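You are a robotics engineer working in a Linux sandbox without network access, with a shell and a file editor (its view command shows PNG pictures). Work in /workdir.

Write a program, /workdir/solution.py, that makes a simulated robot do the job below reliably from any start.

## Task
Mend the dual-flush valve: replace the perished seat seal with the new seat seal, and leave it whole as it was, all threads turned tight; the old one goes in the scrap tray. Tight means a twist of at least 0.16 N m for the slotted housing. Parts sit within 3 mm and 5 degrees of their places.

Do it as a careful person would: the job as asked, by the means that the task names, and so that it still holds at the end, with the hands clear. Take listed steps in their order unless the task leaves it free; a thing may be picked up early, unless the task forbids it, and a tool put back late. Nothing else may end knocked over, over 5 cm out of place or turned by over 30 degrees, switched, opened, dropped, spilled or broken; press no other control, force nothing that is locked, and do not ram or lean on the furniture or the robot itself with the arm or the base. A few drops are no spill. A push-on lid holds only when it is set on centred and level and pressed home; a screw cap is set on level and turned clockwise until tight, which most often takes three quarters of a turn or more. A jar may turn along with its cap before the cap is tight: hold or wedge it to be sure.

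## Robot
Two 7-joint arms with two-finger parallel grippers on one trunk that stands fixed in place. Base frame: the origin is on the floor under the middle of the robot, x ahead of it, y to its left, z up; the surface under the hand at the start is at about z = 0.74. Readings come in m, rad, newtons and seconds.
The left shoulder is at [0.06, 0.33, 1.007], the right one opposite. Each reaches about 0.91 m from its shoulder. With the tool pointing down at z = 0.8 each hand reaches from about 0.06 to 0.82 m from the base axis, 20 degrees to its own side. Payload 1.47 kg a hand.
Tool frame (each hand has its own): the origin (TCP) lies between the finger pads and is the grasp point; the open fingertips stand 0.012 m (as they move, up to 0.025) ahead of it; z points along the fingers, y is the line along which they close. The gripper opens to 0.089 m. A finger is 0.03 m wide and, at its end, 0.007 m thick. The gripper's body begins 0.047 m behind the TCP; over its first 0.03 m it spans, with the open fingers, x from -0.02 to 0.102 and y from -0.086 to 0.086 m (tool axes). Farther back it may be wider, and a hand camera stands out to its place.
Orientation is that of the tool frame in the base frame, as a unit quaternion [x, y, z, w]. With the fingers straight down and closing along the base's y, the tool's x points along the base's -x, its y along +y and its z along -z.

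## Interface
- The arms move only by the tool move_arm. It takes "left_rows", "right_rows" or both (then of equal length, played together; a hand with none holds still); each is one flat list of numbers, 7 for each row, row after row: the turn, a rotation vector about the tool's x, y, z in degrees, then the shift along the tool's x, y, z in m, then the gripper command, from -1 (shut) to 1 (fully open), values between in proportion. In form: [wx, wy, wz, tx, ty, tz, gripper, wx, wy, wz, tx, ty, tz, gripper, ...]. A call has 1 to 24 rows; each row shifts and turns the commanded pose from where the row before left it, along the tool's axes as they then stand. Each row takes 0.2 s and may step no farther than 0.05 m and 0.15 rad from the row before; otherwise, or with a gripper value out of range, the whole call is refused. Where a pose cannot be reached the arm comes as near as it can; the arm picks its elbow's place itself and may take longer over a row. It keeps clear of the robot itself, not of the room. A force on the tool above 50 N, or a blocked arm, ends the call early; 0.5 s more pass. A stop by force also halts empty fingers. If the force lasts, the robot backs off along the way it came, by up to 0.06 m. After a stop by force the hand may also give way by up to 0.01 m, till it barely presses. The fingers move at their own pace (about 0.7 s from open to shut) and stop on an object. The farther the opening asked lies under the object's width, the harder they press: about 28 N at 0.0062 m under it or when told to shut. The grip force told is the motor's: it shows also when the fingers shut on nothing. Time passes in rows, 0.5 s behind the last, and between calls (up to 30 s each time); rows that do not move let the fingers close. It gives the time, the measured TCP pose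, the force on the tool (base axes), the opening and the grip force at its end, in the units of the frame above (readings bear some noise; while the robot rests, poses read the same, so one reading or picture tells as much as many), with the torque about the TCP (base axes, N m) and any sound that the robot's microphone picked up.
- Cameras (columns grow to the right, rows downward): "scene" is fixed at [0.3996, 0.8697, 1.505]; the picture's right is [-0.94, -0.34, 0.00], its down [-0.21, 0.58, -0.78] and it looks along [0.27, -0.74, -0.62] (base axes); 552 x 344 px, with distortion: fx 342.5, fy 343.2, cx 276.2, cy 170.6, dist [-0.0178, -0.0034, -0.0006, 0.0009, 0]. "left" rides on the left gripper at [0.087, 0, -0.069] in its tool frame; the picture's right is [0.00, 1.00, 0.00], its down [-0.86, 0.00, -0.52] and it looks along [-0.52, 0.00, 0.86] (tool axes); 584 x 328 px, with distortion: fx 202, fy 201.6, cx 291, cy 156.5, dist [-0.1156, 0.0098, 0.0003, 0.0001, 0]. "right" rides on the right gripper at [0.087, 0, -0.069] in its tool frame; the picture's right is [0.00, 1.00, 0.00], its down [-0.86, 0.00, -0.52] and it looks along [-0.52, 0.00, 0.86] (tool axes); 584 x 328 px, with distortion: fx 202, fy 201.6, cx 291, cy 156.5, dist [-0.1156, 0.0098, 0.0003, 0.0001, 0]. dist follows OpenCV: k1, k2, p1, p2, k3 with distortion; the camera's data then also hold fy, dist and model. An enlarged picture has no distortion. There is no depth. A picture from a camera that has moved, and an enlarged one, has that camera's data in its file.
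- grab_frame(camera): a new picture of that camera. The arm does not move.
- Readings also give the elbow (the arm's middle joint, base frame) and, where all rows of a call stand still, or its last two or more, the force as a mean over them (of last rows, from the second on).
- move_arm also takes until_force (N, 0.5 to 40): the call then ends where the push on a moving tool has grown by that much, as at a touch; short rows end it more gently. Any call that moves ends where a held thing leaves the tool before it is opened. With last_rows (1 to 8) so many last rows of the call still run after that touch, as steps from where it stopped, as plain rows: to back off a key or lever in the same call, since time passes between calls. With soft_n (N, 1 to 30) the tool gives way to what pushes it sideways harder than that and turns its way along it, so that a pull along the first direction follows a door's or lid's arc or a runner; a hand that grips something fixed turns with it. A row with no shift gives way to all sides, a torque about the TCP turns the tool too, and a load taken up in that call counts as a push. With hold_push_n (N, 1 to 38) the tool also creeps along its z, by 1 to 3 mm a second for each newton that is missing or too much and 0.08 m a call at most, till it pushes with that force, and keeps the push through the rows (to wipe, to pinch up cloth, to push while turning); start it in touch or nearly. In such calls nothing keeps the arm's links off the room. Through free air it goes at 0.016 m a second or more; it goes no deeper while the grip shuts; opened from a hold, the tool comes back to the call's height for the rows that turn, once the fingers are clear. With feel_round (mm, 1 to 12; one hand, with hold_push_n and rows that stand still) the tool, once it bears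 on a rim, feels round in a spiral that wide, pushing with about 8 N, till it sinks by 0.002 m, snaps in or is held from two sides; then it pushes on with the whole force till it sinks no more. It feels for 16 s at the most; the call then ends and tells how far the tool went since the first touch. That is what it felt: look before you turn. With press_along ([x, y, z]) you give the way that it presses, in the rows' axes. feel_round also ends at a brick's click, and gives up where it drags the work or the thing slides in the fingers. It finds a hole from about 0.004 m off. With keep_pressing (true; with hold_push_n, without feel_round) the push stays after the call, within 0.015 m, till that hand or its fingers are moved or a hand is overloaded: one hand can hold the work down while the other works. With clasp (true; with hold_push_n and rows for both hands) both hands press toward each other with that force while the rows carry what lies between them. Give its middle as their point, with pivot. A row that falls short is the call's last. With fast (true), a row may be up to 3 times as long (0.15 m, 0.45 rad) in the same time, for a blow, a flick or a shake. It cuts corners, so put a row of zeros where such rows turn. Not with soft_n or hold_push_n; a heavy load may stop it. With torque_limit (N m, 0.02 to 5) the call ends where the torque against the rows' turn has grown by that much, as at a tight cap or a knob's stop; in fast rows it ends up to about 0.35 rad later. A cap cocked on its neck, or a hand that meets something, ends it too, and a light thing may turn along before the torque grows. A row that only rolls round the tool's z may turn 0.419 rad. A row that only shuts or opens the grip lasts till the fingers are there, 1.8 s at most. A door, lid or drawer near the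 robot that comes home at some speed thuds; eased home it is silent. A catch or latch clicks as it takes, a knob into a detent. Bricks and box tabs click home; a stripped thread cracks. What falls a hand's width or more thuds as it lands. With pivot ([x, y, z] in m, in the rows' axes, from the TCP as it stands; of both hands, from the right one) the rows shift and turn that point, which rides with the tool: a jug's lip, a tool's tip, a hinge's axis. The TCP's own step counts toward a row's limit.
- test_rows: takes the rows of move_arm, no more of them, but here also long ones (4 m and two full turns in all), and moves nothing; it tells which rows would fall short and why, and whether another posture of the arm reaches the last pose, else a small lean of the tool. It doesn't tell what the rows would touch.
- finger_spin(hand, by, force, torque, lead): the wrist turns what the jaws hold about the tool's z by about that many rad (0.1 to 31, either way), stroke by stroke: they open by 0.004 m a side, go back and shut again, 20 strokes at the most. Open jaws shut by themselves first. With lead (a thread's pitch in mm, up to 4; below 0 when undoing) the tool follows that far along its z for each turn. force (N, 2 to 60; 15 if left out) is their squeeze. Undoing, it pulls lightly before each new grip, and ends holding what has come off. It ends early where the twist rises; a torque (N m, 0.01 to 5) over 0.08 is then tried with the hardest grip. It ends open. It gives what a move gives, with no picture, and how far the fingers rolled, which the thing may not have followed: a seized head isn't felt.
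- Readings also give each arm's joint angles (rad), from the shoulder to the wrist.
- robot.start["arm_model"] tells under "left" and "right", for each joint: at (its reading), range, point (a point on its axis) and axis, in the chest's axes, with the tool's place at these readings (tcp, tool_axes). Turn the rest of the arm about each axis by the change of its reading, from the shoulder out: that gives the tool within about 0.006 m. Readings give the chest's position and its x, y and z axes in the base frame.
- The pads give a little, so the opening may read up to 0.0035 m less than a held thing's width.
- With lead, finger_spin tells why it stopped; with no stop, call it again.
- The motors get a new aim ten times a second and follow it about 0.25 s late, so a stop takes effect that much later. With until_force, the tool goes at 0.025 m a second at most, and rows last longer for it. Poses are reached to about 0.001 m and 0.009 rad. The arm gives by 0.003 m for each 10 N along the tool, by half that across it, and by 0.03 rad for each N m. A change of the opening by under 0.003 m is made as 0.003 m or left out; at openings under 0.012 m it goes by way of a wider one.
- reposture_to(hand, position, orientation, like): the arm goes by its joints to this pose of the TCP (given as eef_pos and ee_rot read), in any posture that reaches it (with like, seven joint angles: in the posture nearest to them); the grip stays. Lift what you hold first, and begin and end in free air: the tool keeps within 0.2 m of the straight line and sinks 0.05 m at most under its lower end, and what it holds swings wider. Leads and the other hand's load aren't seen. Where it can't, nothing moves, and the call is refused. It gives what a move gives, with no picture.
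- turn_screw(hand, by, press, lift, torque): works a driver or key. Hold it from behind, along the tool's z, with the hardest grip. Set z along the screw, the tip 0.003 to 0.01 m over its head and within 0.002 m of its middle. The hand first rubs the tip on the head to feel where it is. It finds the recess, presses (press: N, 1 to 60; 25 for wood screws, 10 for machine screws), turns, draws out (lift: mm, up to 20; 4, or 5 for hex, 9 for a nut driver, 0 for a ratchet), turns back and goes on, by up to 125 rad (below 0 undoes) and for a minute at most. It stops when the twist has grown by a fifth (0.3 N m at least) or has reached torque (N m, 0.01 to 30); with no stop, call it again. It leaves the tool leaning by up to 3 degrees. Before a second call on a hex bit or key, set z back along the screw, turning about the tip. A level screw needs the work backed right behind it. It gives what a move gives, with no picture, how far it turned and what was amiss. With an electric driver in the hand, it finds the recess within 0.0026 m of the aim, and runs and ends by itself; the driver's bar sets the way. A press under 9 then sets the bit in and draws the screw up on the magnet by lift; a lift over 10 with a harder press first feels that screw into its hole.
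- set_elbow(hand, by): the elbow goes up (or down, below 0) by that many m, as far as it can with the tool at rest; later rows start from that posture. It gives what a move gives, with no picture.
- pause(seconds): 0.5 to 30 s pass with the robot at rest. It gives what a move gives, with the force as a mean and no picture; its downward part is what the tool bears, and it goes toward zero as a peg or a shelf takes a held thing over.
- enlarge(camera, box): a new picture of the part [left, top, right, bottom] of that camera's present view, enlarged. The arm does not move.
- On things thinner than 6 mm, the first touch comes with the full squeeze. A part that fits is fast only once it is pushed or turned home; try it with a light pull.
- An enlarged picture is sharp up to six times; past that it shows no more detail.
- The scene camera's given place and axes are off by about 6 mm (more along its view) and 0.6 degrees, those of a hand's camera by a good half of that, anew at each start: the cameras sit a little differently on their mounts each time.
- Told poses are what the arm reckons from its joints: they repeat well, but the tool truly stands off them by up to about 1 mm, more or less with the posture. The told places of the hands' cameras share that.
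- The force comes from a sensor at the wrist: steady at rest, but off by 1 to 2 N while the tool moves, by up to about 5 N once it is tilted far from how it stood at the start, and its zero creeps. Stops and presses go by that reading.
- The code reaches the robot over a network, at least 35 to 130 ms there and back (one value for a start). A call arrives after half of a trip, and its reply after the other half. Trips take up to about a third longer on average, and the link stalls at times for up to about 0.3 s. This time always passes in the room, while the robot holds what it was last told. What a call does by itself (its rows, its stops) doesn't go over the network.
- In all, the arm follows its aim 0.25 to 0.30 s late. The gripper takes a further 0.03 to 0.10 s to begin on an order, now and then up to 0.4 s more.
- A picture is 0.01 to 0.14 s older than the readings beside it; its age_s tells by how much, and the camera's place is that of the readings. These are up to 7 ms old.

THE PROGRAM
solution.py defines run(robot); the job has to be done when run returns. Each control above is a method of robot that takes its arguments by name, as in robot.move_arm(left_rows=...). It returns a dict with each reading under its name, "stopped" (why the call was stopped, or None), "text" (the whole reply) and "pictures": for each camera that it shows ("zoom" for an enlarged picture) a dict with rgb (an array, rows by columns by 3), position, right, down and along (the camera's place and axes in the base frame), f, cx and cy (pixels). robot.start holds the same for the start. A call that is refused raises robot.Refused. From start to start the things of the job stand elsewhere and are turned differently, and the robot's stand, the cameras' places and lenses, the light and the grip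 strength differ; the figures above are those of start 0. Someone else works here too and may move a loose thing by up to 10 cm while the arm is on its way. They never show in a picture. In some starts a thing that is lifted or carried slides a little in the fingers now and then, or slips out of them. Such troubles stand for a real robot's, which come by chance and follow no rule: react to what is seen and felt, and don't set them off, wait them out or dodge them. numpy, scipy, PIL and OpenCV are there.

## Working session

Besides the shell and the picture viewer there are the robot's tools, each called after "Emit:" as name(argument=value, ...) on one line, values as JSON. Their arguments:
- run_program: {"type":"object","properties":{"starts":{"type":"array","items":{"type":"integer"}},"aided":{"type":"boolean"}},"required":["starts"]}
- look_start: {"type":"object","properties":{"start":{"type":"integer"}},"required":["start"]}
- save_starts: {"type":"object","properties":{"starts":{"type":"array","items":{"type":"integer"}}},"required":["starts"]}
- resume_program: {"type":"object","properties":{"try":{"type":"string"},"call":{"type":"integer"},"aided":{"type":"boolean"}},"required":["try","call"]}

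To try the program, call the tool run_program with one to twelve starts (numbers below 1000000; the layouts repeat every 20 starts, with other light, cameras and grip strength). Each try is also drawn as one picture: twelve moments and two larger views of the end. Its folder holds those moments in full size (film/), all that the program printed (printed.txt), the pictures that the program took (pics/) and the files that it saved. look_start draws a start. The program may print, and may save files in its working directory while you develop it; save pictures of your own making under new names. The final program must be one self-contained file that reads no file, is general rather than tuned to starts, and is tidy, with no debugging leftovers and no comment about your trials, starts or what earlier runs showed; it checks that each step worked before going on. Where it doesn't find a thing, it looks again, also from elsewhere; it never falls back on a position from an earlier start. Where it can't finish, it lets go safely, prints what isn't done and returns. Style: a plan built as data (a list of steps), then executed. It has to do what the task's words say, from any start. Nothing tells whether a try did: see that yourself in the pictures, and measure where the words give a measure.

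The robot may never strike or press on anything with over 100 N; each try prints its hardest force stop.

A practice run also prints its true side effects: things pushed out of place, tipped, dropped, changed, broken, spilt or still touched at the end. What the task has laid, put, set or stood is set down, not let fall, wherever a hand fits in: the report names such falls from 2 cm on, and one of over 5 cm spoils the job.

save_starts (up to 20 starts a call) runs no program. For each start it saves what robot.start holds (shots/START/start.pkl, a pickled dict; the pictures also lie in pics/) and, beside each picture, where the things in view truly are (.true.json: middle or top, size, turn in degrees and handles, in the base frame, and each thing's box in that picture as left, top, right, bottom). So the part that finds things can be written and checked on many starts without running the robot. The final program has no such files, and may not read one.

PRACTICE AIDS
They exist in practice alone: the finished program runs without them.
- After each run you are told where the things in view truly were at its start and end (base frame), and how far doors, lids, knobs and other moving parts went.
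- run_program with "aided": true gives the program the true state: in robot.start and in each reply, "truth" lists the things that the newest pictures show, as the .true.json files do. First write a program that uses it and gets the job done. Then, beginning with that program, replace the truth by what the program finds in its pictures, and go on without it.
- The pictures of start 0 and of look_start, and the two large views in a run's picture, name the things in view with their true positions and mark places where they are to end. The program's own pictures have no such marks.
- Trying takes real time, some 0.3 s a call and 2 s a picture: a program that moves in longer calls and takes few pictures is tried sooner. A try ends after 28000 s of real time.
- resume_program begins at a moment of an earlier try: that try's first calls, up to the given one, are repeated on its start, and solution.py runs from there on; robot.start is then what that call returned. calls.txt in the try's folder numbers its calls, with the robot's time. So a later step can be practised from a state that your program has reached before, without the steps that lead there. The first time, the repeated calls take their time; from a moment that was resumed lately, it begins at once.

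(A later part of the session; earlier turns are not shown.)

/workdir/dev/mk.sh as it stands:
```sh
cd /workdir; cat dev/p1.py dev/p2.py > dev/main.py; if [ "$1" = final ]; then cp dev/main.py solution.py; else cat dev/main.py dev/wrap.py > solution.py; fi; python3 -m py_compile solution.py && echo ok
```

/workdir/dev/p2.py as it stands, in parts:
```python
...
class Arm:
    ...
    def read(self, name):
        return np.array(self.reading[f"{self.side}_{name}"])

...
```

Emit:
run_program(starts=[360,361,366,372,373,378], aided=true)

```text
start 360: the program ran to its end; ended at 717 s after 486 calls; force stops 0; side effects: none; picture: runs/078_start360/film.png
truly, at the start (base frame, m): new seat seal middle [0.623, 0.455, 0.76], turned -83.0 degrees; stop collar middle [0.61, 0.16, 0.934], turned -90.0 degrees; slotted housing middle [0.61, 0.16, 0.865], turned -90.0 degrees; top cap middle [0.61, 0.16, 0.974], turned -90.0 degrees; scrap top [0.612, -0.101, 0.744], turned -57.0 degrees
truly, at the end (base frame, m): new seat seal middle [0.609, 0.16, 0.825], turned -121.0 degrees; lift disc middle [0.611, 0.16, 0.837], turned -90.0 degrees; half-flush float middle [0.61, 0.16, 0.865], turned -90.0 degrees; ballast ring middle [0.61, 0.16, 0.891], turned -89.0 degrees; stop collar middle [0.611, 0.16, 0.934], turned -90.0 degrees; slotted housing middle [0.61, 0.16, 0.865], turned -69.0 degrees; top cap middle [0.61, 0.16, 0.974], turned -89.0 degrees; perished seat seal middle [0.608, -0.093, 0.748], turned -109.0 degrees; scrap top [0.613, -0.101, 0.744], turned -57.0 degrees
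Trouble while trying to fit the ballast ring: stopped in row 6 (left hand): the held thing left the tool; the commanded pose is now the measured one
The valve is mended.

start 361: the program ran to its end; ended at 733 s after 500 calls; force stops 0; side effects: none; picture: runs/078_start361/film.png
truly, at the start (base frame, m): new seat seal middle [0.684, 0.12, 0.76], turned -103.0 degrees; stop collar middle [0.66, -0.19, 0.934], turned -90.0 degrees; slotted housing middle [0.66, -0.19, 0.865], turned -90.0 degrees; top cap middle [0.66, -0.19, 0.974], turned -90.0 degrees; scrap top [0.666, -0.514, 0.744], turned -127.0 degrees
truly, at the end (base frame, m): new seat seal middle [0.66, -0.19, 0.825], turned -133.0 degrees; stop collar middle [0.661, -0.189, 0.934], turned -89.0 degrees; slotted housing middle [0.66, -0.19, 0.865], turned -69.0 degrees; top cap middle [0.66, -0.19, 0.974], turned -90.0 degrees; perished seat seal middle [0.658, -0.511, 0.748], turned -119.0 degrees; scrap top [0.666, -0.514, 0.744], turned -127.0 degrees
Trouble while trying to fit the ballast ring: stopped in row 6 (right hand): the held thing left the tool; the commanded pose is now the measured one
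The valve is mended.

start 366: the program ran to its end; ended at 732 s after 500 calls; force stops 0; side effects: none; picture: runs/078_start366/film.png
truly, at the start (base frame, m): new seat seal middle [0.654, -0.03, 0.76], turned -91.0 degrees; stop collar middle [0.61, -0.34, 0.934], turned -90.0 degrees; slotted housing middle [0.61, -0.34, 0.865], turned -90.0 degrees; top cap middle [0.61, -0.34, 0.974], turned -90.0 degrees; scrap top [0.592, -0.584, 0.744], turned -75.0 degrees
truly, at the end (base frame, m): new seat seal middle [0.61, -0.34, 0.825], turned -118.0 degrees; stop collar middle [0.61, -0.339, 0.934], turned -91.0 degrees; slotted housing middle [0.61, -0.34, 0.865], turned -66.0 degrees; top cap middle [0.61, -0.34, 0.974], turned -65.0 degrees; perished seat seal middle [0.586, -0.58, 0.748], turned -108.0 degrees; scrap top [0.593, -0.584, 0.744], turned -75.0 degrees
Trouble while trying to take off the lift disc: stopped in row 15 (right hand): the held thing left the tool; the commanded pose is now the measured one
Trouble while trying to press on the top cap: the top cap isn't where it seemed to be
The valve is mended.

start 372: the program ran to its end; ended at 669 s after 451 calls; force stops 0; side effects: none; picture: runs/078_start372/film.png
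truly, at the start (base frame, m): new seat seal middle [0.623, 0.573, 0.76], turned -108.0 degrees; stop collar middle [0.61, 0.26, 0.934], turned -90.0 degrees; slotted housing middle [0.61, 0.26, 0.865], turned -90.0 degrees; top cap middle [0.61, 0.26, 0.974], turned -90.0 degrees; scrap top [0.673, 0.003, 0.744], turned -80.0 degrees
truly, at the end (base frame, m): lift disc middle [0.61, 0.26, 0.837], turned -91.0 degrees; stop collar middle [0.61, 0.259, 0.934], turned -91.0 degrees; slotted housing middle [0.61, 0.26, 0.865], turned -72.0 degrees; top cap middle [0.61, 0.26, 0.974], turned -91.0 degrees; perished seat seal middle [0.667, 0.007, 0.748], turned -121.0 degrees; scrap top [0.673, 0.003, 0.744], turned -80.0 degrees
The valve is mended.

start 373: the program ran to its end; ended at 801 s after 519 calls; force stops 0; side effects: none; picture: runs/078_start373/film.png
truly, at the start (base frame, m): new seat seal middle [0.723, 0.448, 0.76], turned -121.0 degrees; stop collar middle [0.71, 0.16, 0.934], turned -90.0 degrees; slotted housing middle [0.71, 0.16, 0.865], turned -90.0 degrees; top cap middle [0.71, 0.16, 0.974], turned -90.0 degrees; scrap top [0.703, -0.156, 0.744], turned -112.0 degrees
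truly, at the end (base frame, m): new seat seal middle [0.709, 0.16, 0.825], turned -145.0 degrees; lift disc middle [0.709, 0.16, 0.837], turned -95.0 degrees; stop collar middle [0.71, 0.16, 0.934], turned -73.0 degrees; slotted housing middle [0.71, 0.16, 0.865], turned -75.0 degrees; top cap middle [0.71, 0.16, 0.974], turned -90.0 degrees; perished seat seal middle [0.698, -0.156, 0.748], turned -112.0 degrees; scrap top [0.703, -0.155, 0.744], turned -112.0 degrees
Trouble while trying to fit the housing: something is in the hand's way
Trouble while trying to fit the stop collar: the stop collar isn't where it seemed to be
The valve is mended.

start 378: the program ran to its end; ended at 700 s after 472 calls; force stops 0; side effects: none; picture: runs/078_start378/film.png
truly, at the start (base frame, m): new seat seal middle [0.646, 0.307, 0.76], turned -70.0 degrees; stop collar middle [0.61, 0.01, 0.934], turned -90.0 degrees; slotted housing middle [0.61, 0.01, 0.865], turned -90.0 degrees; top cap middle [0.61, 0.01, 0.974], turned -90.0 degrees; scrap top [0.594, -0.237, 0.744], turned -67.0 degrees
truly, at the end (base frame, m): new seat seal middle [0.61, 0.01, 0.825], turned -96.0 degrees; lift disc middle [0.61, 0.01, 0.837], turned -92.0 degrees; stop collar middle [0.609, 0.01, 0.934], turned -92.0 degrees; slotted housing middle [0.61, 0.01, 0.865], turned -62.0 degrees; top cap middle [0.61, 0.01, 0.974], turned -92.0 degrees; perished seat seal middle [0.588, -0.241, 0.748], turned -129.0 degrees; scrap top [0.595, -0.237, 0.744], turned -67.0 degrees
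The valve is mended.
```

```bash
cd /workdir; for s in 360 361 366 372 378; do echo $s; grep -E "SLID|hand slotted|hand half" runs/078_start$s/dev.txt | cut -c1-95 | sed 's/ yaw.*//; s/t=[0-9.]* //' | tr '\n' ';' | sed 's/  */ /g; s/slotted h/H/g; s/half-flus/F/g; s/hand//g'; echo; done; sed -n '/# fit the housing/,/# screw the housing/p' runs/078_start373/dev.txt | cut -c1-150 | head -24
```

```text
360
 SLID Housing 27.3 seen;  H q=0.85 tilt=0.9 err=[1.2, -0.6, -1.2] T=0; SLID Fh float 24.4 seen;  F q=0.96 tilt=0.4 err=[0.1, -0.5, 0.4] T=1; SLID Fh float 19.4 unseen;  F q=0.95 tilt=0.1 err=[0.5, 0.4, 0.1] T=1; SLID Housing 30.6 seen;  H q=0.86 tilt=0.4 err=[-0.7, -0.5, 0.3] T=0;  H q=0.80 tilt=0.5 err=[0.6, -0.1, -0.9] T=0;
361
 SLID Housing 26.8 seen;  H q=0.84 tilt=0.3 err=[0.1, 0.0, 0.3] T=0; SLID Fh float 19.1 seen;  F q=0.93 tilt=0.1 err=[0.2, 0.1, 0.9] T=0; SLID Fh float 19.9 seen;  F q=0.81 tilt=0.4 err=[-0.4, 0.1, 0.7] T=0;  F q=0.89 tilt=1.2 err=[0.2, 0.0, -1.0] T=1; SLID Housing 20.2 unseen;  H q=0.92 tilt=0.3 err=[-0.3, 0.4, -0.2] T=0;
366
 SLID Housing 20.1 seen;  H q=0.90 tilt=0.4 err=[-0.3, -0.0, -0.7] T=0; SLID Fh float 18.5 seen;  F q=0.94 tilt=0.4 err=[0.5, 0.4, 0.7] T=0; SLID Fh float 21.3 seen;  F q=0.86 tilt=0.4 err=[-0.6, 0.0, 0.2] T=0;  F q=0.87 tilt=0.1 err=[0.3, 0.1, 0.3] T=0; SLID Housing 27.2 seen;  H q=0.92 tilt=0.4 err=[-0.5, -0.2, 0.6] T=0;  H q=0.87 tilt=0.7 err=[-0.2, -0.5, -0.0] T=0;
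372
 SLID Housing 23.6 seen;  H q=0.90 tilt=0.4 err=[-0.6, 0.3, -0.2] T=0; SLID Fh float 23.3 seen;  F q=0.89 tilt=0.3 err=[-0.4, 0.0, -1.3] T=0; SLID Fh float 20.0 seen;  F q=0.85 tilt=0.6 err=[0.8, 0.7, 0.4] T=0;  F q=0.88 tilt=0.7 err=[0.4, 0.2, 1.0] T=0; SLID Housing 22.3 seen;  H q=0.93 tilt=0.6 err=[-0.1, 0.3, 1.0] T=0;  H q=0.84 tilt=0.7 err=[-0.6, 0.4, 1.3] T=1;
378
 SLID Housing 27.6 seen;  H q=0.79 tilt=0.1 err=[-0.1, -1.0, 0.4] T=0; SLID Fh float 17.2 seen;  F q=0.92 tilt=0.7 err=[-0.4, 0.0, -0.1] T=0; SLID Fh float 20.1 unseen;  F q=0.91 tilt=1.5 err=[-0.2, -0.6, 0.6] T=1; SLID Housing 30.3 seen;  H q=0.77 tilt=0.2 err=[-0.8, -0.1, 1.4] T=0;  H q=0.77 tilt=0.6 err=[-0.1, -1.1, -0.9] T=1;
# fit the housing t=512.1 call=333
  spot slotted h t=516.8 q=0.99 tilt=0.0 err=[-1.1, -0.2, 0.4] T=0 yaw=-39.0
  exam slotted h t=516.8 q=0.84 tilt=0.0 err=[0.4, -1.3, -1.6] T=0 yaw=-39.0
  choose left pick at [-0.22  0.38] d 0.48 lean 42 swing 16 room 118.6 of 149.0 cost 0.0 spent 1
  near slotted h t=526.4 q=0.85 tilt=0.0 err=[-0.7, -0.2, 0.5] T=0 yaw=-39.0
  SLID slotted housing 29.0 unseen
  lowway 4 bottom [0.068, 0.068, 0.277, 0.277]
  hand slotted h t=543.2 q=0.45 tilt=0.4 err=[-1.6, -1.7, 0.4] T=3 yaw=-79.0
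     slide [-1.1, 0.3, -35.7] gap 0.0559 gf 27.6
Trouble while trying to fit the housing: something is in the hand's way
  LOSS slotted housing t 556.4 hand at [-0.001  0.001  0.146] now (array([-0.   ,  0.003,  0.206]), 3) True
  hand slotted h t=561.7 q=0.57 tilt=1.1 err=[-3.1, -1.3, -1.5] T=3 yaw=-79.0
     slide [-1.1, 0.4, -36.0] gap 0.0559 gf 27.6
  choose left lay at [-0.18  0.18] d 0.47 lean 41 swing 16 room 101.0 of 234.1 cost 0.03 spent 1
  mouth g=0.80 q=0.86 shift [-0.5, -0.3, -0.0] err [-0.1, 0.6, 0.4]
  spot slotted h t=587.4 q=1.00 tilt=0.0 err=[1.3, 1.4, 0.4] T=0 yaw=-63.0
  exam slotted h t=587.4 q=0.87 tilt=0.0 err=[0.5, -0.7, -1.7] T=0 yaw=-63.0
  choose left pick at [-0.18  0.18] d 0.47 lean 42 swing 16 room 94.2 of 100.2 cost 0.0 spent 1
  near slotted h t=597.4 q=0.85 tilt=0.0 err=[-0.2, 0.1, 0.6] T=0 yaw=-63.0
  SLID slotted housing 20.8 unseen
  lowway 4 bottom [0.068, 0.068, 0.277, 0.277]
  hand slotted h t=613.9 q=0.82 tilt=0.6 err=[0.5, 0.7, 0.7] T=1 yaw=-80.0
     slide [-0.4, -0.6, -21.3] gap 0.0575 gf 28.5
  entry stops 0 left True
```

```bash
cd /workdir; python3 - <<'E'
s=open('dev/p1.py').read().rstrip('\n')+'\n\n'; open('dev/p1.py','w').write(s)
E
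cp dev/p1.py dev/p1_v13.py; cp dev/p2.py dev/p2_v13.py; sh dev/mk.sh; grep -n -B3 -A1 -- "-- pinching" solution.py
```

```text
ok
516-    return found if found.quality > 0.6 else None
517-
518-
519:# ---------------------------------------------------------------- pinching
520-
```

Emit:
run_program(starts=[382,383,384,385,387,388,389,390,394,395,396,399], aided=true)

```text
start 382: the program ran to its end; ended at 711 s after 484 calls; force stops 0; side effects: none; picture: runs/079_start382/film.png
truly, at the start (base frame, m): new seat seal middle [0.599, 0.245, 0.76], turned -64.0 degrees; stop collar middle [0.61, -0.04, 0.934], turned -90.0 degrees; slotted housing middle [0.61, -0.04, 0.865], turned -90.0 degrees; top cap middle [0.61, -0.04, 0.974], turned -90.0 degrees; scrap top [0.649, -0.351, 0.744], turned -115.0 degrees
truly, at the end (base frame, m): new seat seal middle [0.61, -0.039, 0.825], turned -90.0 degrees; stop collar middle [0.611, -0.04, 0.934], turned -90.0 degrees; slotted housing middle [0.61, -0.04, 0.865], turned -65.0 degrees; top cap middle [0.61, -0.04, 0.974], turned -90.0 degrees; perished seat seal middle [0.639, -0.351, 0.748], turned -120.0 degrees; scrap top [0.649, -0.351, 0.744], turned -115.0 degrees
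Trouble while trying to take off the housing: stopped in row 6 (right hand): the held thing left the tool; the commanded pose is now the measured one
The valve is mended.

start 383: the program ran to its end; ended at 676 s after 451 calls; force stops 0; side effects: none; picture: runs/079_start383/film.png
truly, at the start (base frame, m): new seat seal middle [0.609, 0.276, 0.76], turned -63.0 degrees; stop collar middle [0.61, -0.04, 0.934], turned -90.0 degrees; slotted housing middle [0.61, -0.04, 0.865], turned -90.0 degrees; top cap middle [0.61, -0.04, 0.974], turned -90.0 degrees; scrap top [0.659, -0.313, 0.744], turned -70.0 degrees
truly, at the end (base frame, m): new seat seal middle [0.61, -0.039, 0.825], turned -93.0 degrees; stop collar middle [0.61, -0.04, 0.934], turned -90.0 degrees; slotted housing middle [0.61, -0.04, 0.865], turned -68.0 degrees; top cap middle [0.61, -0.04, 0.974], turned -90.0 degrees; perished seat seal middle [0.653, -0.315, 0.748], turned -116.0 degrees; scrap top [0.659, -0.313, 0.744], turned -70.0 degrees
The valve is mended.

start 384: the program ran to its end; ended at 671 s after 450 calls; force stops 0; side effects: none; picture: runs/079_start384/film.png
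truly, at the start (base frame, m): new seat seal middle [0.676, 0.093, 0.76], turned -84.0 degrees; stop collar middle [0.66, -0.19, 0.934], turned -90.0 degrees; slotted housing middle [0.66, -0.19, 0.865], turned -90.0 degrees; top cap middle [0.66, -0.19, 0.974], turned -90.0 degrees; perished seat seal middle [0.66, -0.19, 0.825], turned -90.0 degrees; scrap top [0.68, -0.416, 0.744], turned -89.0 degrees
truly, at the end (base frame, m): new seat seal middle [0.66, -0.19, 0.825], turned -105.0 degrees; stop collar middle [0.66, -0.189, 0.934], turned -89.0 degrees; slotted housing middle [0.66, -0.19, 0.865], turned -65.0 degrees; top cap middle [0.66, -0.19, 0.974], turned -90.0 degrees; perished seat seal middle [0.672, -0.417, 0.748], turned -109.0 degrees; scrap top [0.681, -0.416, 0.744], turned -89.0 degrees
The valve is mended.

start 385: the program ran to its end; ended at 676 s after 460 calls; force stops 0; side effects: none; picture: runs/079_start385/film.png
truly, at the start (base frame, m): new seat seal middle [0.623, 0.428, 0.76], turned -80.0 degrees; stop collar middle [0.61, 0.16, 0.934], turned -90.0 degrees; slotted housing middle [0.61, 0.16, 0.865], turned -90.0 degrees; top cap middle [0.61, 0.16, 0.974], turned -90.0 degrees; scrap top [0.593, -0.108, 0.744], turned -75.0 degrees
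truly, at the end (base frame, m): new seat seal middle [0.61, 0.16, 0.825], turned -106.0 degrees; lift disc middle [0.611, 0.16, 0.837], turned -85.0 degrees; half-flush float middle [0.609, 0.16, 0.865], turned -84.0 degrees; ballast ring middle [0.61, 0.16, 0.891], turned -89.0 degrees; stop collar middle [0.61, 0.161, 0.934], turned -90.0 degrees; slotted housing middle [0.61, 0.16, 0.865], turned -66.0 degrees; top cap middle [0.61, 0.16, 0.974], turned -80.0 degrees; perished seat seal middle [0.588, -0.1, 0.748], turned -117.0 degrees; scrap top [0.594, -0.108, 0.744], turned -75.0 degrees
The valve is mended.

start 387: the program ran to its end; ended at 759 s after 528 calls; force stops 0; side effects: none; picture: runs/079_start387/film.png
truly, at the start (base frame, m): new seat seal middle [0.641, 0.372, 0.76], turned -82.0 degrees; stop collar middle [0.61, 0.06, 0.934], turned -90.0 degrees; slotted housing middle [0.61, 0.06, 0.865], turned -90.0 degrees; top cap middle [0.61, 0.06, 0.974], turned -90.0 degrees; scrap top [0.657, -0.233, 0.744], turned -59.0 degrees
truly, at the end (base frame, m): new seat seal middle [0.61, 0.06, 0.825], turned -111.0 degrees; lift disc middle [0.61, 0.06, 0.837], turned -90.0 degrees; stop collar middle [0.61, 0.06, 0.934], turned -87.0 degrees; slotted housing middle [0.61, 0.06, 0.865], turned -70.0 degrees; top cap middle [0.61, 0.06, 0.974], turned -97.0 degrees; perished seat seal middle [0.65, -0.237, 0.748], turned -115.0 degrees; scrap top [0.657, -0.233, 0.744], turned -59.0 degrees
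Trouble while trying to take off the stop collar: stopped in row 14 (left hand): the held thing left the tool; the commanded pose is now the measured one
Trouble while trying to fit the new seal: the new seat seal has left the fingers
Trouble while trying to press on the top cap: the top cap isn't where it seemed to be
The valve is mended.

start 388: the program ran to its end; ended at 695 s after 459 calls; force stops 0; side effects: none; picture: runs/079_start388/film.png
truly, at the start (base frame, m): new seat seal middle [0.659, 0.198, 0.76], turned -94.0 degrees; stop collar middle [0.66, -0.09, 0.934], turned -90.0 degrees; slotted housing middle [0.66, -0.09, 0.865], turned -90.0 degrees; top cap middle [0.66, -0.09, 0.974], turned -90.0 degrees; scrap top [0.647, -0.344, 0.744], turned -64.0 degrees
truly, at the end (base frame, m): new seat seal middle [0.66, -0.09, 0.825], turned -117.0 degrees; stop collar middle [0.66, -0.089, 0.934], turned -90.0 degrees; slotted housing middle [0.66, -0.09, 0.865], turned -67.0 degrees; top cap middle [0.66, -0.09, 0.974], turned -90.0 degrees; perished seat seal middle [0.637, -0.347, 0.748], turned -108.0 degrees; scrap top [0.648, -0.344, 0.744], turned -64.0 degrees
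The valve is mended.

start 389: the program ran to its end; ended at 752 s after 498 calls; force stops 0; side effects: none; picture: runs/079_start389/film.png
truly, at the start (base frame, m): new seat seal middle [0.634, 0.261, 0.76], turned -99.0 degrees; stop collar middle [0.61, -0.04, 0.934], turned -90.0 degrees; slotted housing middle [0.61, -0.04, 0.865], turned -90.0 degrees; top cap middle [0.61, -0.04, 0.974], turned -90.0 degrees; scrap top [0.617, -0.266, 0.744], turned -74.0 degrees
truly, at the end (base frame, m): new seat seal middle [0.61, -0.039, 0.825], turned -125.0 degrees; stop collar middle [0.61, -0.04, 0.934], turned -70.0 degrees; slotted housing middle [0.61, -0.04, 0.865], turned -67.0 degrees; top cap middle [0.61, -0.04, 0.974], turned -91.0 degrees; perished seat seal middle [0.607, -0.269, 0.748], turned -111.0 degrees; scrap top [0.617, -0.266, 0.744], turned -74.0 degrees
Trouble while trying to take off the ballast ring: stopped in row 8 (right hand): the held thing left the tool; the commanded pose is now the measured one
Trouble while trying to fit the stop collar: the fingers missed the stop collar
The valve is mended.

start 390: the program ran to its end; ended at 699 s after 474 calls; force stops 0; side effects: none; picture: runs/079_start390/film.png
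truly, at the start (base frame, m): new seat seal middle [0.651, 0.123, 0.76], turned -93.0 degrees; stop collar middle [0.66, -0.19, 0.934], turned -90.0 degrees; slotted housing middle [0.66, -0.19, 0.865], turned -90.0 degrees; top cap middle [0.66, -0.19, 0.974], turned -90.0 degrees; scrap top [0.672, -0.462, 0.744], turned -83.0 degrees
truly, at the end (base frame, m): new seat seal middle [0.66, -0.19, 0.825], turned -117.0 degrees; stop collar middle [0.66, -0.19, 0.934], turned -90.0 degrees; slotted housing middle [0.66, -0.19, 0.865], turned -67.0 degrees; top cap middle [0.66, -0.19, 0.974], turned -90.0 degrees; perished seat seal middle [0.664, -0.461, 0.748], turned -115.0 degrees; scrap top [0.673, -0.461, 0.744], turned -83.0 degrees
Trouble while trying to fit the ballast ring: stopped in row 6 (right hand): the held thing left the tool; the commanded pose is now the measured one
The valve is mended.

start 394: the program ran to its end; ended at 679 s after 459 calls; force stops 0; side effects: none; picture: runs/079_start394/film.png
truly, at the start (base frame, m): new seat seal middle [0.597, 0.278, 0.76], turned -55.0 degrees; stop collar middle [0.61, -0.04, 0.934], turned -90.0 degrees; slotted housing middle [0.61, -0.04, 0.865], turned -90.0 degrees; top cap middle [0.61, -0.04, 0.974], turned -90.0 degrees; perished seat seal middle [0.61, -0.04, 0.825], turned -90.0 degrees; scrap top [0.653, -0.28, 0.744], turned -89.0 degrees
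truly, at the end (base frame, m): new seat seal middle [0.61, -0.04, 0.825], turned -83.0 degrees; stop collar middle [0.61, -0.039, 0.934], turned -90.0 degrees; slotted housing middle [0.61, -0.04, 0.865], turned -68.0 degrees; top cap middle [0.61, -0.04, 0.974], turned -90.0 degrees; perished seat seal middle [0.646, -0.282, 0.748], turned -113.0 degrees; scrap top [0.655, -0.279, 0.744], turned -89.0 degrees
The valve is mended.

start 395: the program ran to its end; ended at 688 s after 480 calls; force stops 0; side effects: none; picture: runs/079_start395/film.png
truly, at the start (base frame, m): new seat seal middle [0.664, 0.159, 0.76], turned -109.0 degrees; stop collar middle [0.66, -0.09, 0.934], turned -90.0 degrees; slotted housing middle [0.66, -0.09, 0.865], turned -90.0 degrees; top cap middle [0.66, -0.09, 0.974], turned -90.0 degrees; perished seat seal middle [0.66, -0.09, 0.825], turned -90.0 degrees; scrap top [0.686, -0.385, 0.744], turned -80.0 degrees
truly, at the end (base frame, m): new seat seal middle [0.66, -0.09, 0.825], turned -135.0 degrees; stop collar middle [0.66, -0.09, 0.934], turned -95.0 degrees; slotted housing middle [0.66, -0.09, 0.865], turned -70.0 degrees; top cap middle [0.66, -0.09, 0.974], turned -91.0 degrees; perished seat seal middle [0.68, -0.385, 0.748], turned -120.0 degrees; scrap top [0.687, -0.385, 0.744], turned -80.0 degrees
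Trouble while trying to fit the stop collar: stopped in row 6 (right hand): the held thing left the tool; the commanded pose is now the measured one
The valve is mended.

start 396: the program ran to its end; ended at 776 s after 534 calls; force stops 0; side effects: none; picture: runs/079_start396/film.png
truly, at the start (base frame, m): new seat seal middle [0.613, 0.221, 0.76], turned -112.0 degrees; stop collar middle [0.61, -0.09, 0.934], turned -90.0 degrees; slotted housing middle [0.61, -0.09, 0.865], turned -90.0 degrees; top cap middle [0.61, -0.09, 0.974], turned -90.0 degrees; scrap top [0.605, -0.351, 0.744], turned -94.0 degrees
truly, at the end (base frame, m): new seat seal middle [0.609, -0.09, 0.825], turned -143.0 degrees; stop collar middle [0.61, -0.09, 0.934], turned -92.0 degrees; slotted housing middle [0.61, -0.09, 0.865], turned -69.0 degrees; top cap middle [0.61, -0.09, 0.974], turned -91.0 degrees; perished seat seal middle [0.597, -0.351, 0.748], turned -118.0 degrees; scrap top [0.605, -0.351, 0.744], turned -94.0 degrees
Trouble while trying to take off the stop collar: stopped in row 5 (right hand): the held thing left the tool; the commanded pose is now the measured one
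Trouble while trying to fit the new seal: stopped in row 7 (left hand): the held thing left the tool; the commanded pose is now the measured one
The valve is mended.

start 399: the program ran to its end; ended at 675 s after 455 calls; force stops 0; side effects: none; picture: runs/079_start399/film.png
truly, at the start (base frame, m): new seat seal middle [0.658, 0.099, 0.76], turned -81.0 degrees; stop collar middle [0.66, -0.19, 0.934], turned -90.0 degrees; slotted housing middle [0.66, -0.19, 0.865], turned -90.0 degrees; top cap middle [0.66, -0.19, 0.974], turned -90.0 degrees; scrap top [0.641, -0.515, 0.744], turned -76.0 degrees
truly, at the end (base frame, m): new seat seal middle [0.661, -0.19, 0.825], turned -104.0 degrees; stop collar middle [0.661, -0.19, 0.934], turned -90.0 degrees; slotted housing middle [0.66, -0.19, 0.865], turned -66.0 degrees; top cap middle [0.66, -0.19, 0.974], turned -90.0 degrees; perished seat seal middle [0.634, -0.515, 0.748], turned -111.0 degrees; scrap top [0.642, -0.515, 0.744], turned -76.0 degrees
The valve is mended.
```

```bash
cd /workdir; for f in runs/07[0-9]_*/dev.txt; do grep -B1 -H "LOSS" $f | sed 's/runs\///; s/\/dev.txt//; s/Trouble while trying to //; s/(\(left\|right\) hand).*//; s/stopped in //; s/array//; s/now.*//' | tr '\n' ' ' | sed 's/ -- /\n/g' | sed 's/ [0-9]*_start[0-9]*: *LOSS.* hand at/ /'; grep -q LOSS $f && echo; done | cut -c1-120
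```

```text
070_start307-press on the top cap: row 5   [-0.106  0.022  0.108]  
071_start314-fit the ballast ring: row 6   [-0.171  0.054  0.05 ]  
071_start319-take off the ballast ring: row 8   [-0.001 -0.     0.229]  
071_start322-take off the lift disc: row 20   [-0.12  -0.459  0.048]  
073_start500-take off the stop collar: row 16   [-0.22  -0.24   0.051] 
073_start500-take off the ballast ring: row 1   [-0.    -0.001  0.161] 
073_start500-take off the ballast ring: row 8   [-0.    -0.001  0.231]  
073_start505-take off the ballast ring: row 14   [-0.195 -0.153  0.049] 
073_start505-fit the ballast ring: row 15   [-0.098  0.002  0.151] 
073_start505-press on the top cap: row 6   [-0.116  0.002  0.078]  
075_start333-take off the stop collar: row 1   [-0.14  -0.16   0.049] 
075_start333-take off the float: row 1   [-0.079  0.462  0.051]  
075_start334-fit the stop collar: the stop collar doesn't sit right in the fingers  [ 0.001 -0.001  0.252] 
075_start334-Trouble while getting clear: row 24   [-0.14   0.16   0.026]  
076_start346-take off the lift disc: row 5   [-0.004 -0.001  0.147] 
076_start346-fit the housing: the slotted housing doesn't sit right in the fingers  [-0.025  0.008  0.25 ] 
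076_start346-Trouble while getting clear: something is in the hand's way  [-0.226 -0.31   0.028] 
076_start346-fit the housing: the slotted housing doesn't go over the tube  [-0.004  0.001  0.124]  
076_start348-fit the ballast ring: row 6   [-0.159 -0.099  0.026]  
076_start354-fit the housing: the slotted housing doesn't sit right in the fingers  [-0.025 -0.005  0.258]  
078_start360-fit the ballast ring: row 6   [-0.281 -0.338  0.027]  
078_start361-fit the ballast ring: row 6   [-0.139  0.162  0.03 ]  
078_start366-take off the lift disc: row 15   [-0.199 -0.147  0.05 ]  
078_start373-fit the housing: something is in the hand's way  [-0.001  0.001  0.146]  
079_start382-take off the housing: row 6   [-0.001 -0.001  0.15 ]  
079_start387-take off the stop collar: row 14   [-0.135 -0.116  0.051] 
079_start387-fit the new seal: the new seat seal has left the fingers  [0.032 0.312 0.066]  
079_start389-take off the ballast ring: row 8   [ 0.001 -0.     0.231]  
079_start390-fit the ballast ring: row 6   [-0.143  0.04   0.05 ]  
079_start395-fit the stop collar: row 6   [-0.121 -0.012  0.061]  
079_start396-take off the stop collar: row 5   [-0.001 -0.001  0.249] 
079_start396-fit the new seal: row 7   [-0.082  0.12   0.064]  
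```

```bash
cd /workdir; sh dev/mk.sh final; cp solution.py dev/final_v4.py; diff dev/final_v3.py dev/final_v4.py; tail -12 solution.py
```

```text
ok
391a392,396
>     def slack(self):
>         """How far it may slide down in the fingers and still be held."""
>         return max(self.shape.height - self.pinch, 0.016)
> 
>     @property
512a518
> 
837c843,844
<         return self.table + TUBE_HEIGHT + 0.066 + (max(self.held.pinch, 0.0) if self.held else 0.0)
---
>         hang = max(self.held.pinch, self.arm.position[2] - 0.028 - self.held_fix().base[2], 0.0) if self.held else 0.0
>         return self.table + TUBE_HEIGHT + 0.066 + hang
858c865,866
<         return self.table + np.max(np.maximum(tops + 0.02, self.table + 0.05) + balls[..., 3] - balls[..., 2])
---
>         lowest = np.maximum(tops + self.held.slack + 0.004, self.table + 0.05)
>         return self.table + np.max(lowest + balls[..., 3] - balls[..., 2])
866c874
<             top, back = place + max(self.tube[2] + 0.028 - base[2], 0.0) * UP, -level_axes(axes)[:, 0]
---
>             top, back = place + max(self.tube[2] + 0.038 - base[2], 0.0) * UP, -level_axes(axes)[:, 0]
1238c1246
<             grid = prior.base + lattice((0, 0, 1), (0, 0, 1), (-0.016, 0.010, 0.0005))
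---
>             grid = prior.base + lattice((0, 0, 1), (0, 0, 1), (-part.slack, 0.010, 0.0005))
1315,1316c1323,1325
<         if self.held_fix().base[2] < self.tube[2] + 0.008:
<             arm.shift(0.012 * UP, 0.012)
---
>         slid = self.tube[2] + 0.018 - self.held_fix().base[2]
>         if slid > 0.01:
>             arm.shift(slid * UP, 0.012)
                print(f"Trouble while getting clear: {mishap}")
    return False


def run(robot):
    job = Job(robot)
    for number, step in enumerate(PLAN):
        if not attempt(job, *step):
            attempt(job, *PLAN[-1])
            print("Not done: " + "; ".join(title for title, *_ in PLAN[number:-1]))
            return
    print("The valve is mended.")
```

Emit:
run_program(starts=[512,513,514,515,516,517,518,519,520,521])

```text
start 512: the program ran to its end; ended at 733 s after 487 calls; force stops 0; side effects: none; picture: runs/080_start512/film.png
truly, at the start (base frame, m): new seat seal middle [0.623, 0.573, 0.76], turned -108.0 degrees; stop collar middle [0.61, 0.26, 0.934], turned -90.0 degrees; slotted housing middle [0.61, 0.26, 0.865], turned -90.0 degrees; top cap middle [0.61, 0.26, 0.974], turned -90.0 degrees; scrap top [0.673, 0.004, 0.744], turned -80.0 degrees
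truly, at the end (base frame, m): new seat seal middle [0.609, 0.26, 0.825], turned -137.0 degrees; ballast ring middle [0.61, 0.26, 0.891], turned -91.0 degrees; stop collar middle [0.611, 0.26, 0.934], turned -91.0 degrees; slotted housing middle [0.61, 0.26, 0.865], turned -68.0 degrees; top cap middle [0.61, 0.26, 0.974], turned -92.0 degrees; perished seat seal middle [0.668, 0.006, 0.748], turned -120.0 degrees; scrap top [0.674, 0.003, 0.744], turned -80.0 degrees
Trouble while trying to fit the new seal: the new seat seal isn't down on its seat
The valve is mended.

start 513: the program ran to its end; ended at 696 s after 466 calls; force stops 0; side effects: none; picture: runs/080_start513/film.png
truly, at the start (base frame, m): new seat seal middle [0.723, 0.448, 0.76], turned -121.0 degrees; stop collar middle [0.71, 0.16, 0.934], turned -90.0 degrees; slotted housing middle [0.71, 0.16, 0.865], turned -90.0 degrees; top cap middle [0.71, 0.16, 0.974], turned -90.0 degrees; scrap top [0.703, -0.156, 0.744], turned -112.0 degrees
truly, at the end (base frame, m): new seat seal middle [0.71, 0.16, 0.825], turned -145.0 degrees; lift disc middle [0.71, 0.16, 0.837], turned -89.0 degrees; stop collar middle [0.71, 0.161, 0.934], turned -91.0 degrees; slotted housing middle [0.71, 0.16, 0.865], turned -69.0 degrees; top cap middle [0.71, 0.16, 0.974], turned -91.0 degrees; perished seat seal middle [0.694, -0.158, 0.748], turned -104.0 degrees; scrap top [0.703, -0.156, 0.744], turned -112.0 degrees
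Trouble while trying to lay the perished seal in the scrap tray: a pose was out of reach
The valve is mended.

start 514: the program ran to its end; ended at 716 s after 487 calls; force stops 0; side effects: none; picture: runs/080_start514/film.png
truly, at the start (base frame, m): new seat seal middle [0.597, 0.278, 0.76], turned -55.0 degrees; stop collar middle [0.61, -0.04, 0.934], turned -90.0 degrees; slotted housing middle [0.61, -0.04, 0.865], turned -90.0 degrees; top cap middle [0.61, -0.04, 0.974], turned -90.0 degrees; scrap top [0.653, -0.28, 0.744], turned -89.0 degrees
truly, at the end (base frame, m): new seat seal middle [0.609, -0.04, 0.825], turned -84.0 degrees; stop collar middle [0.609, -0.04, 0.934], turned -90.0 degrees; slotted housing middle [0.61, -0.04, 0.865], turned -68.0 degrees; top cap middle [0.61, -0.04, 0.974], turned -66.0 degrees; perished seat seal middle [0.645, -0.282, 0.748], turned -113.0 degrees; scrap top [0.653, -0.279, 0.744], turned -89.0 degrees
Trouble while trying to press on the top cap: the top cap isn't where it seemed to be
The valve is mended.

start 515: the program ran to its end; ended at 662 s after 455 calls; force stops 0; side effects: none; picture: runs/080_start515/film.png
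truly, at the start (base frame, m): new seat seal middle [0.664, 0.159, 0.76], turned -109.0 degrees; stop collar middle [0.66, -0.09, 0.934], turned -90.0 degrees; slotted housing middle [0.66, -0.09, 0.865], turned -90.0 degrees; top cap middle [0.66, -0.09, 0.974], turned -90.0 degrees; scrap top [0.686, -0.385, 0.744], turned -80.0 degrees
truly, at the end (base frame, m): new seat seal middle [0.659, -0.09, 0.825], turned -137.0 degrees; stop collar middle [0.661, -0.09, 0.934], turned -90.0 degrees; slotted housing middle [0.66, -0.09, 0.865], turned -71.0 degrees; top cap middle [0.66, -0.09, 0.974], turned -90.0 degrees; perished seat seal middle [0.679, -0.386, 0.748], turned -120.0 degrees; scrap top [0.687, -0.385, 0.744], turned -80.0 degrees
The valve is mended.

start 516: the program ran to its end; ended at 676 s after 462 calls; force stops 0; side effects: none; picture: runs/080_start516/film.png
truly, at the start (base frame, m): new seat seal middle [0.613, 0.221, 0.76], turned -112.0 degrees; stop collar middle [0.61, -0.09, 0.934], turned -90.0 degrees; slotted housing middle [0.61, -0.09, 0.865], turned -90.0 degrees; top cap middle [0.61, -0.09, 0.974], turned -90.0 degrees; scrap top [0.605, -0.351, 0.744], turned -94.0 degrees
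truly, at the end (base frame, m): new seat seal middle [0.609, -0.09, 0.825], turned -142.0 degrees; stop collar middle [0.61, -0.089, 0.934], turned -91.0 degrees; slotted housing middle [0.61, -0.09, 0.865], turned -68.0 degrees; top cap middle [0.61, -0.09, 0.974], turned -91.0 degrees; perished seat seal middle [0.596, -0.35, 0.748], turned -119.0 degrees; scrap top [0.605, -0.35, 0.744], turned -94.0 degrees
The valve is mended.

start 517: the program ran to its end; ended at 676 s after 455 calls; force stops 0; side effects: none; picture: runs/080_start517/film.png
truly, at the start (base frame, m): new seat seal middle [0.696, 0.205, 0.76], turned -103.0 degrees; stop collar middle [0.66, -0.09, 0.934], turned -90.0 degrees; slotted housing middle [0.66, -0.09, 0.865], turned -90.0 degrees; top cap middle [0.66, -0.09, 0.974], turned -90.0 degrees; scrap top [0.647, -0.354, 0.744], turned -95.0 degrees
truly, at the end (base frame, m): new seat seal middle [0.66, -0.09, 0.825], turned -126.0 degrees; stop collar middle [0.661, -0.09, 0.934], turned -90.0 degrees; slotted housing middle [0.66, -0.09, 0.865], turned -69.0 degrees; top cap middle [0.66, -0.09, 0.974], turned -90.0 degrees; perished seat seal middle [0.639, -0.355, 0.748], turned -117.0 degrees; scrap top [0.647, -0.354, 0.744], turned -95.0 degrees
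The valve is mended.

start 518: the program ran to its end; ended at 749 s after 495 calls; force stops 0; side effects: none; picture: runs/080_start518/film.png
truly, at the start (base frame, m): new seat seal middle [0.646, 0.307, 0.76], turned -70.0 degrees; stop collar middle [0.61, 0.01, 0.934], turned -90.0 degrees; slotted housing middle [0.61, 0.01, 0.865], turned -90.0 degrees; top cap middle [0.61, 0.01, 0.974], turned -90.0 degrees; scrap top [0.594, -0.237, 0.744], turned -67.0 degrees
truly, at the end (base frame, m): new seat seal middle [0.609, 0.01, 0.825], turned -96.0 degrees; lift disc middle [0.61, 0.01, 0.837], turned -32.0 degrees; stop collar middle [0.61, 0.01, 0.934], turned -90.0 degrees; slotted housing middle [0.61, 0.01, 0.865], turned -73.0 degrees; top cap middle [0.61, 0.01, 0.974], turned -92.0 degrees; perished seat seal middle [0.586, -0.241, 0.748], turned -112.0 degrees; scrap top [0.594, -0.237, 0.744], turned -67.0 degrees
Trouble while trying to take off the lift disc: stopped in row 16 (left hand): the held thing left the tool; the commanded pose is now the measured one
Trouble while trying to fit the lift disc: the lift disc isn't where it seemed to be
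The valve is mended.

start 519: the program ran to its end; ended at 658 s after 450 calls; force stops 0; side effects: none; picture: runs/080_start519/film.png
truly, at the start (base frame, m): new seat seal middle [0.658, 0.099, 0.76], turned -81.0 degrees; stop collar middle [0.66, -0.19, 0.934], turned -90.0 degrees; slotted housing middle [0.66, -0.19, 0.865], turned -90.0 degrees; top cap middle [0.66, -0.19, 0.974], turned -90.0 degrees; scrap top [0.641, -0.515, 0.744], turned -76.0 degrees
truly, at the end (base frame, m): new seat seal middle [0.66, -0.19, 0.825], turned -104.0 degrees; stop collar middle [0.661, -0.19, 0.934], turned -89.0 degrees; slotted housing middle [0.66, -0.19, 0.865], turned -69.0 degrees; top cap middle [0.66, -0.19, 0.974], turned -90.0 degrees; perished seat seal middle [0.634, -0.515, 0.748], turned -111.0 degrees; scrap top [0.642, -0.515, 0.744], turned -76.0 degrees
The valve is mended.

start 520: the program ran to its end; ended at 687 s after 459 calls; force stops 0; side effects: none; picture: runs/080_start520/film.png
truly, at the start (base frame, m): new seat seal middle [0.623, 0.455, 0.76], turned -83.0 degrees; stop collar middle [0.61, 0.16, 0.934], turned -90.0 degrees; slotted housing middle [0.61, 0.16, 0.865], turned -90.0 degrees; top cap middle [0.61, 0.16, 0.974], turned -90.0 degrees; scrap top [0.612, -0.101, 0.744], turned -57.0 degrees
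truly, at the end (base frame, m): new seat seal middle [0.609, 0.16, 0.825], turned -113.0 degrees; lift disc middle [0.61, 0.16, 0.837], turned -90.0 degrees; half-flush float middle [0.61, 0.159, 0.865], turned -90.0 degrees; stop collar middle [0.611, 0.16, 0.934], turned -90.0 degrees; slotted housing middle [0.61, 0.16, 0.865], turned -70.0 degrees; top cap middle [0.61, 0.16, 0.974], turned -90.0 degrees; perished seat seal middle [0.606, -0.091, 0.748], turned -111.0 degrees; scrap top [0.612, -0.101, 0.744], turned -57.0 degrees
The valve is mended.

start 521: the program ran to its end; ended at 709 s after 471 calls; force stops 0; side effects: none; picture: runs/080_start521/film.png
truly, at the start (base frame, m): new seat seal middle [0.684, 0.12, 0.76], turned -103.0 degrees; stop collar middle [0.66, -0.19, 0.934], turned -90.0 degrees; slotted housing middle [0.66, -0.19, 0.865], turned -90.0 degrees; top cap middle [0.66, -0.19, 0.974], turned -90.0 degrees; scrap top [0.666, -0.514, 0.744], turned -127.0 degrees
truly, at the end (base frame, m): new seat seal middle [0.659, -0.19, 0.825], turned -132.0 degrees; stop collar middle [0.659, -0.189, 0.934], turned -91.0 degrees; slotted housing middle [0.66, -0.19, 0.865], turned -70.0 degrees; top cap middle [0.66, -0.19, 0.974], turned -89.0 degrees; perished seat seal middle [0.657, -0.509, 0.748], turned -118.0 degrees; scrap top [0.667, -0.514, 0.744], turned -127.0 degrees
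The valve is mended.
```

```bash
cd /workdir; python3 - <<'E'
import glob,cv2,numpy as np
T=[]
for d in sorted(glob.glob('runs/080_start*')):
    im=cv2.imread(sorted(glob.glob(d+'/film/*.png'))[-1]); im=cv2.resize(im,(400,250),interpolation=cv2.INTER_AREA)
    cv2.putText(im,d[-3:],(4,18),0,0.6,(0,255,255),2); T.append(im)
while len(T)%4: T.append(np.zeros_like(T[0]))
cv2.imwrite('m.png',np.vstack([np.hstack(T[i:i+4]) for i in range(0,len(T),4)]))
E
cmp solution.py dev/final_v4.py && echo same
```

```text
same
```

View /workdir/m.png

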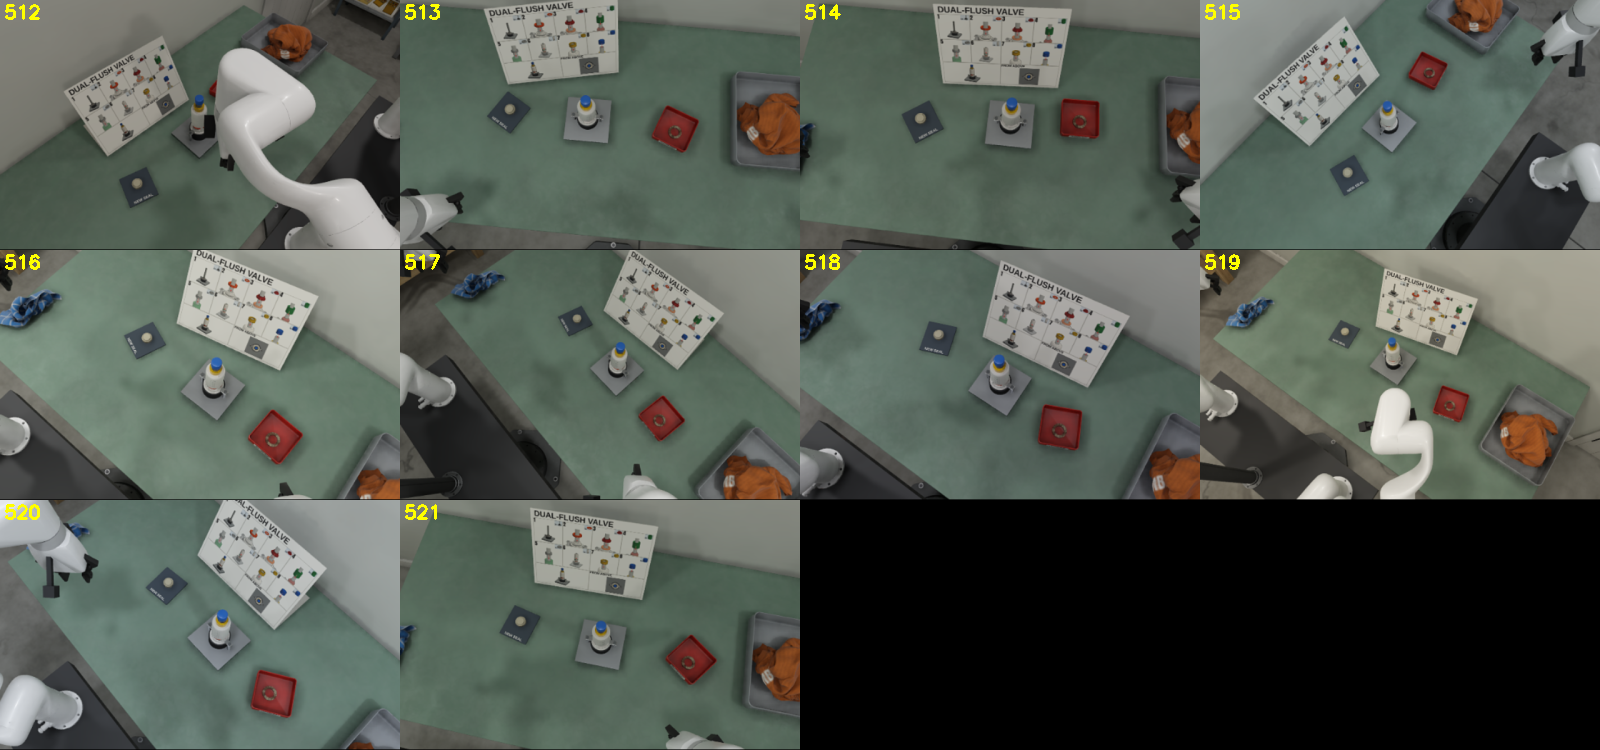

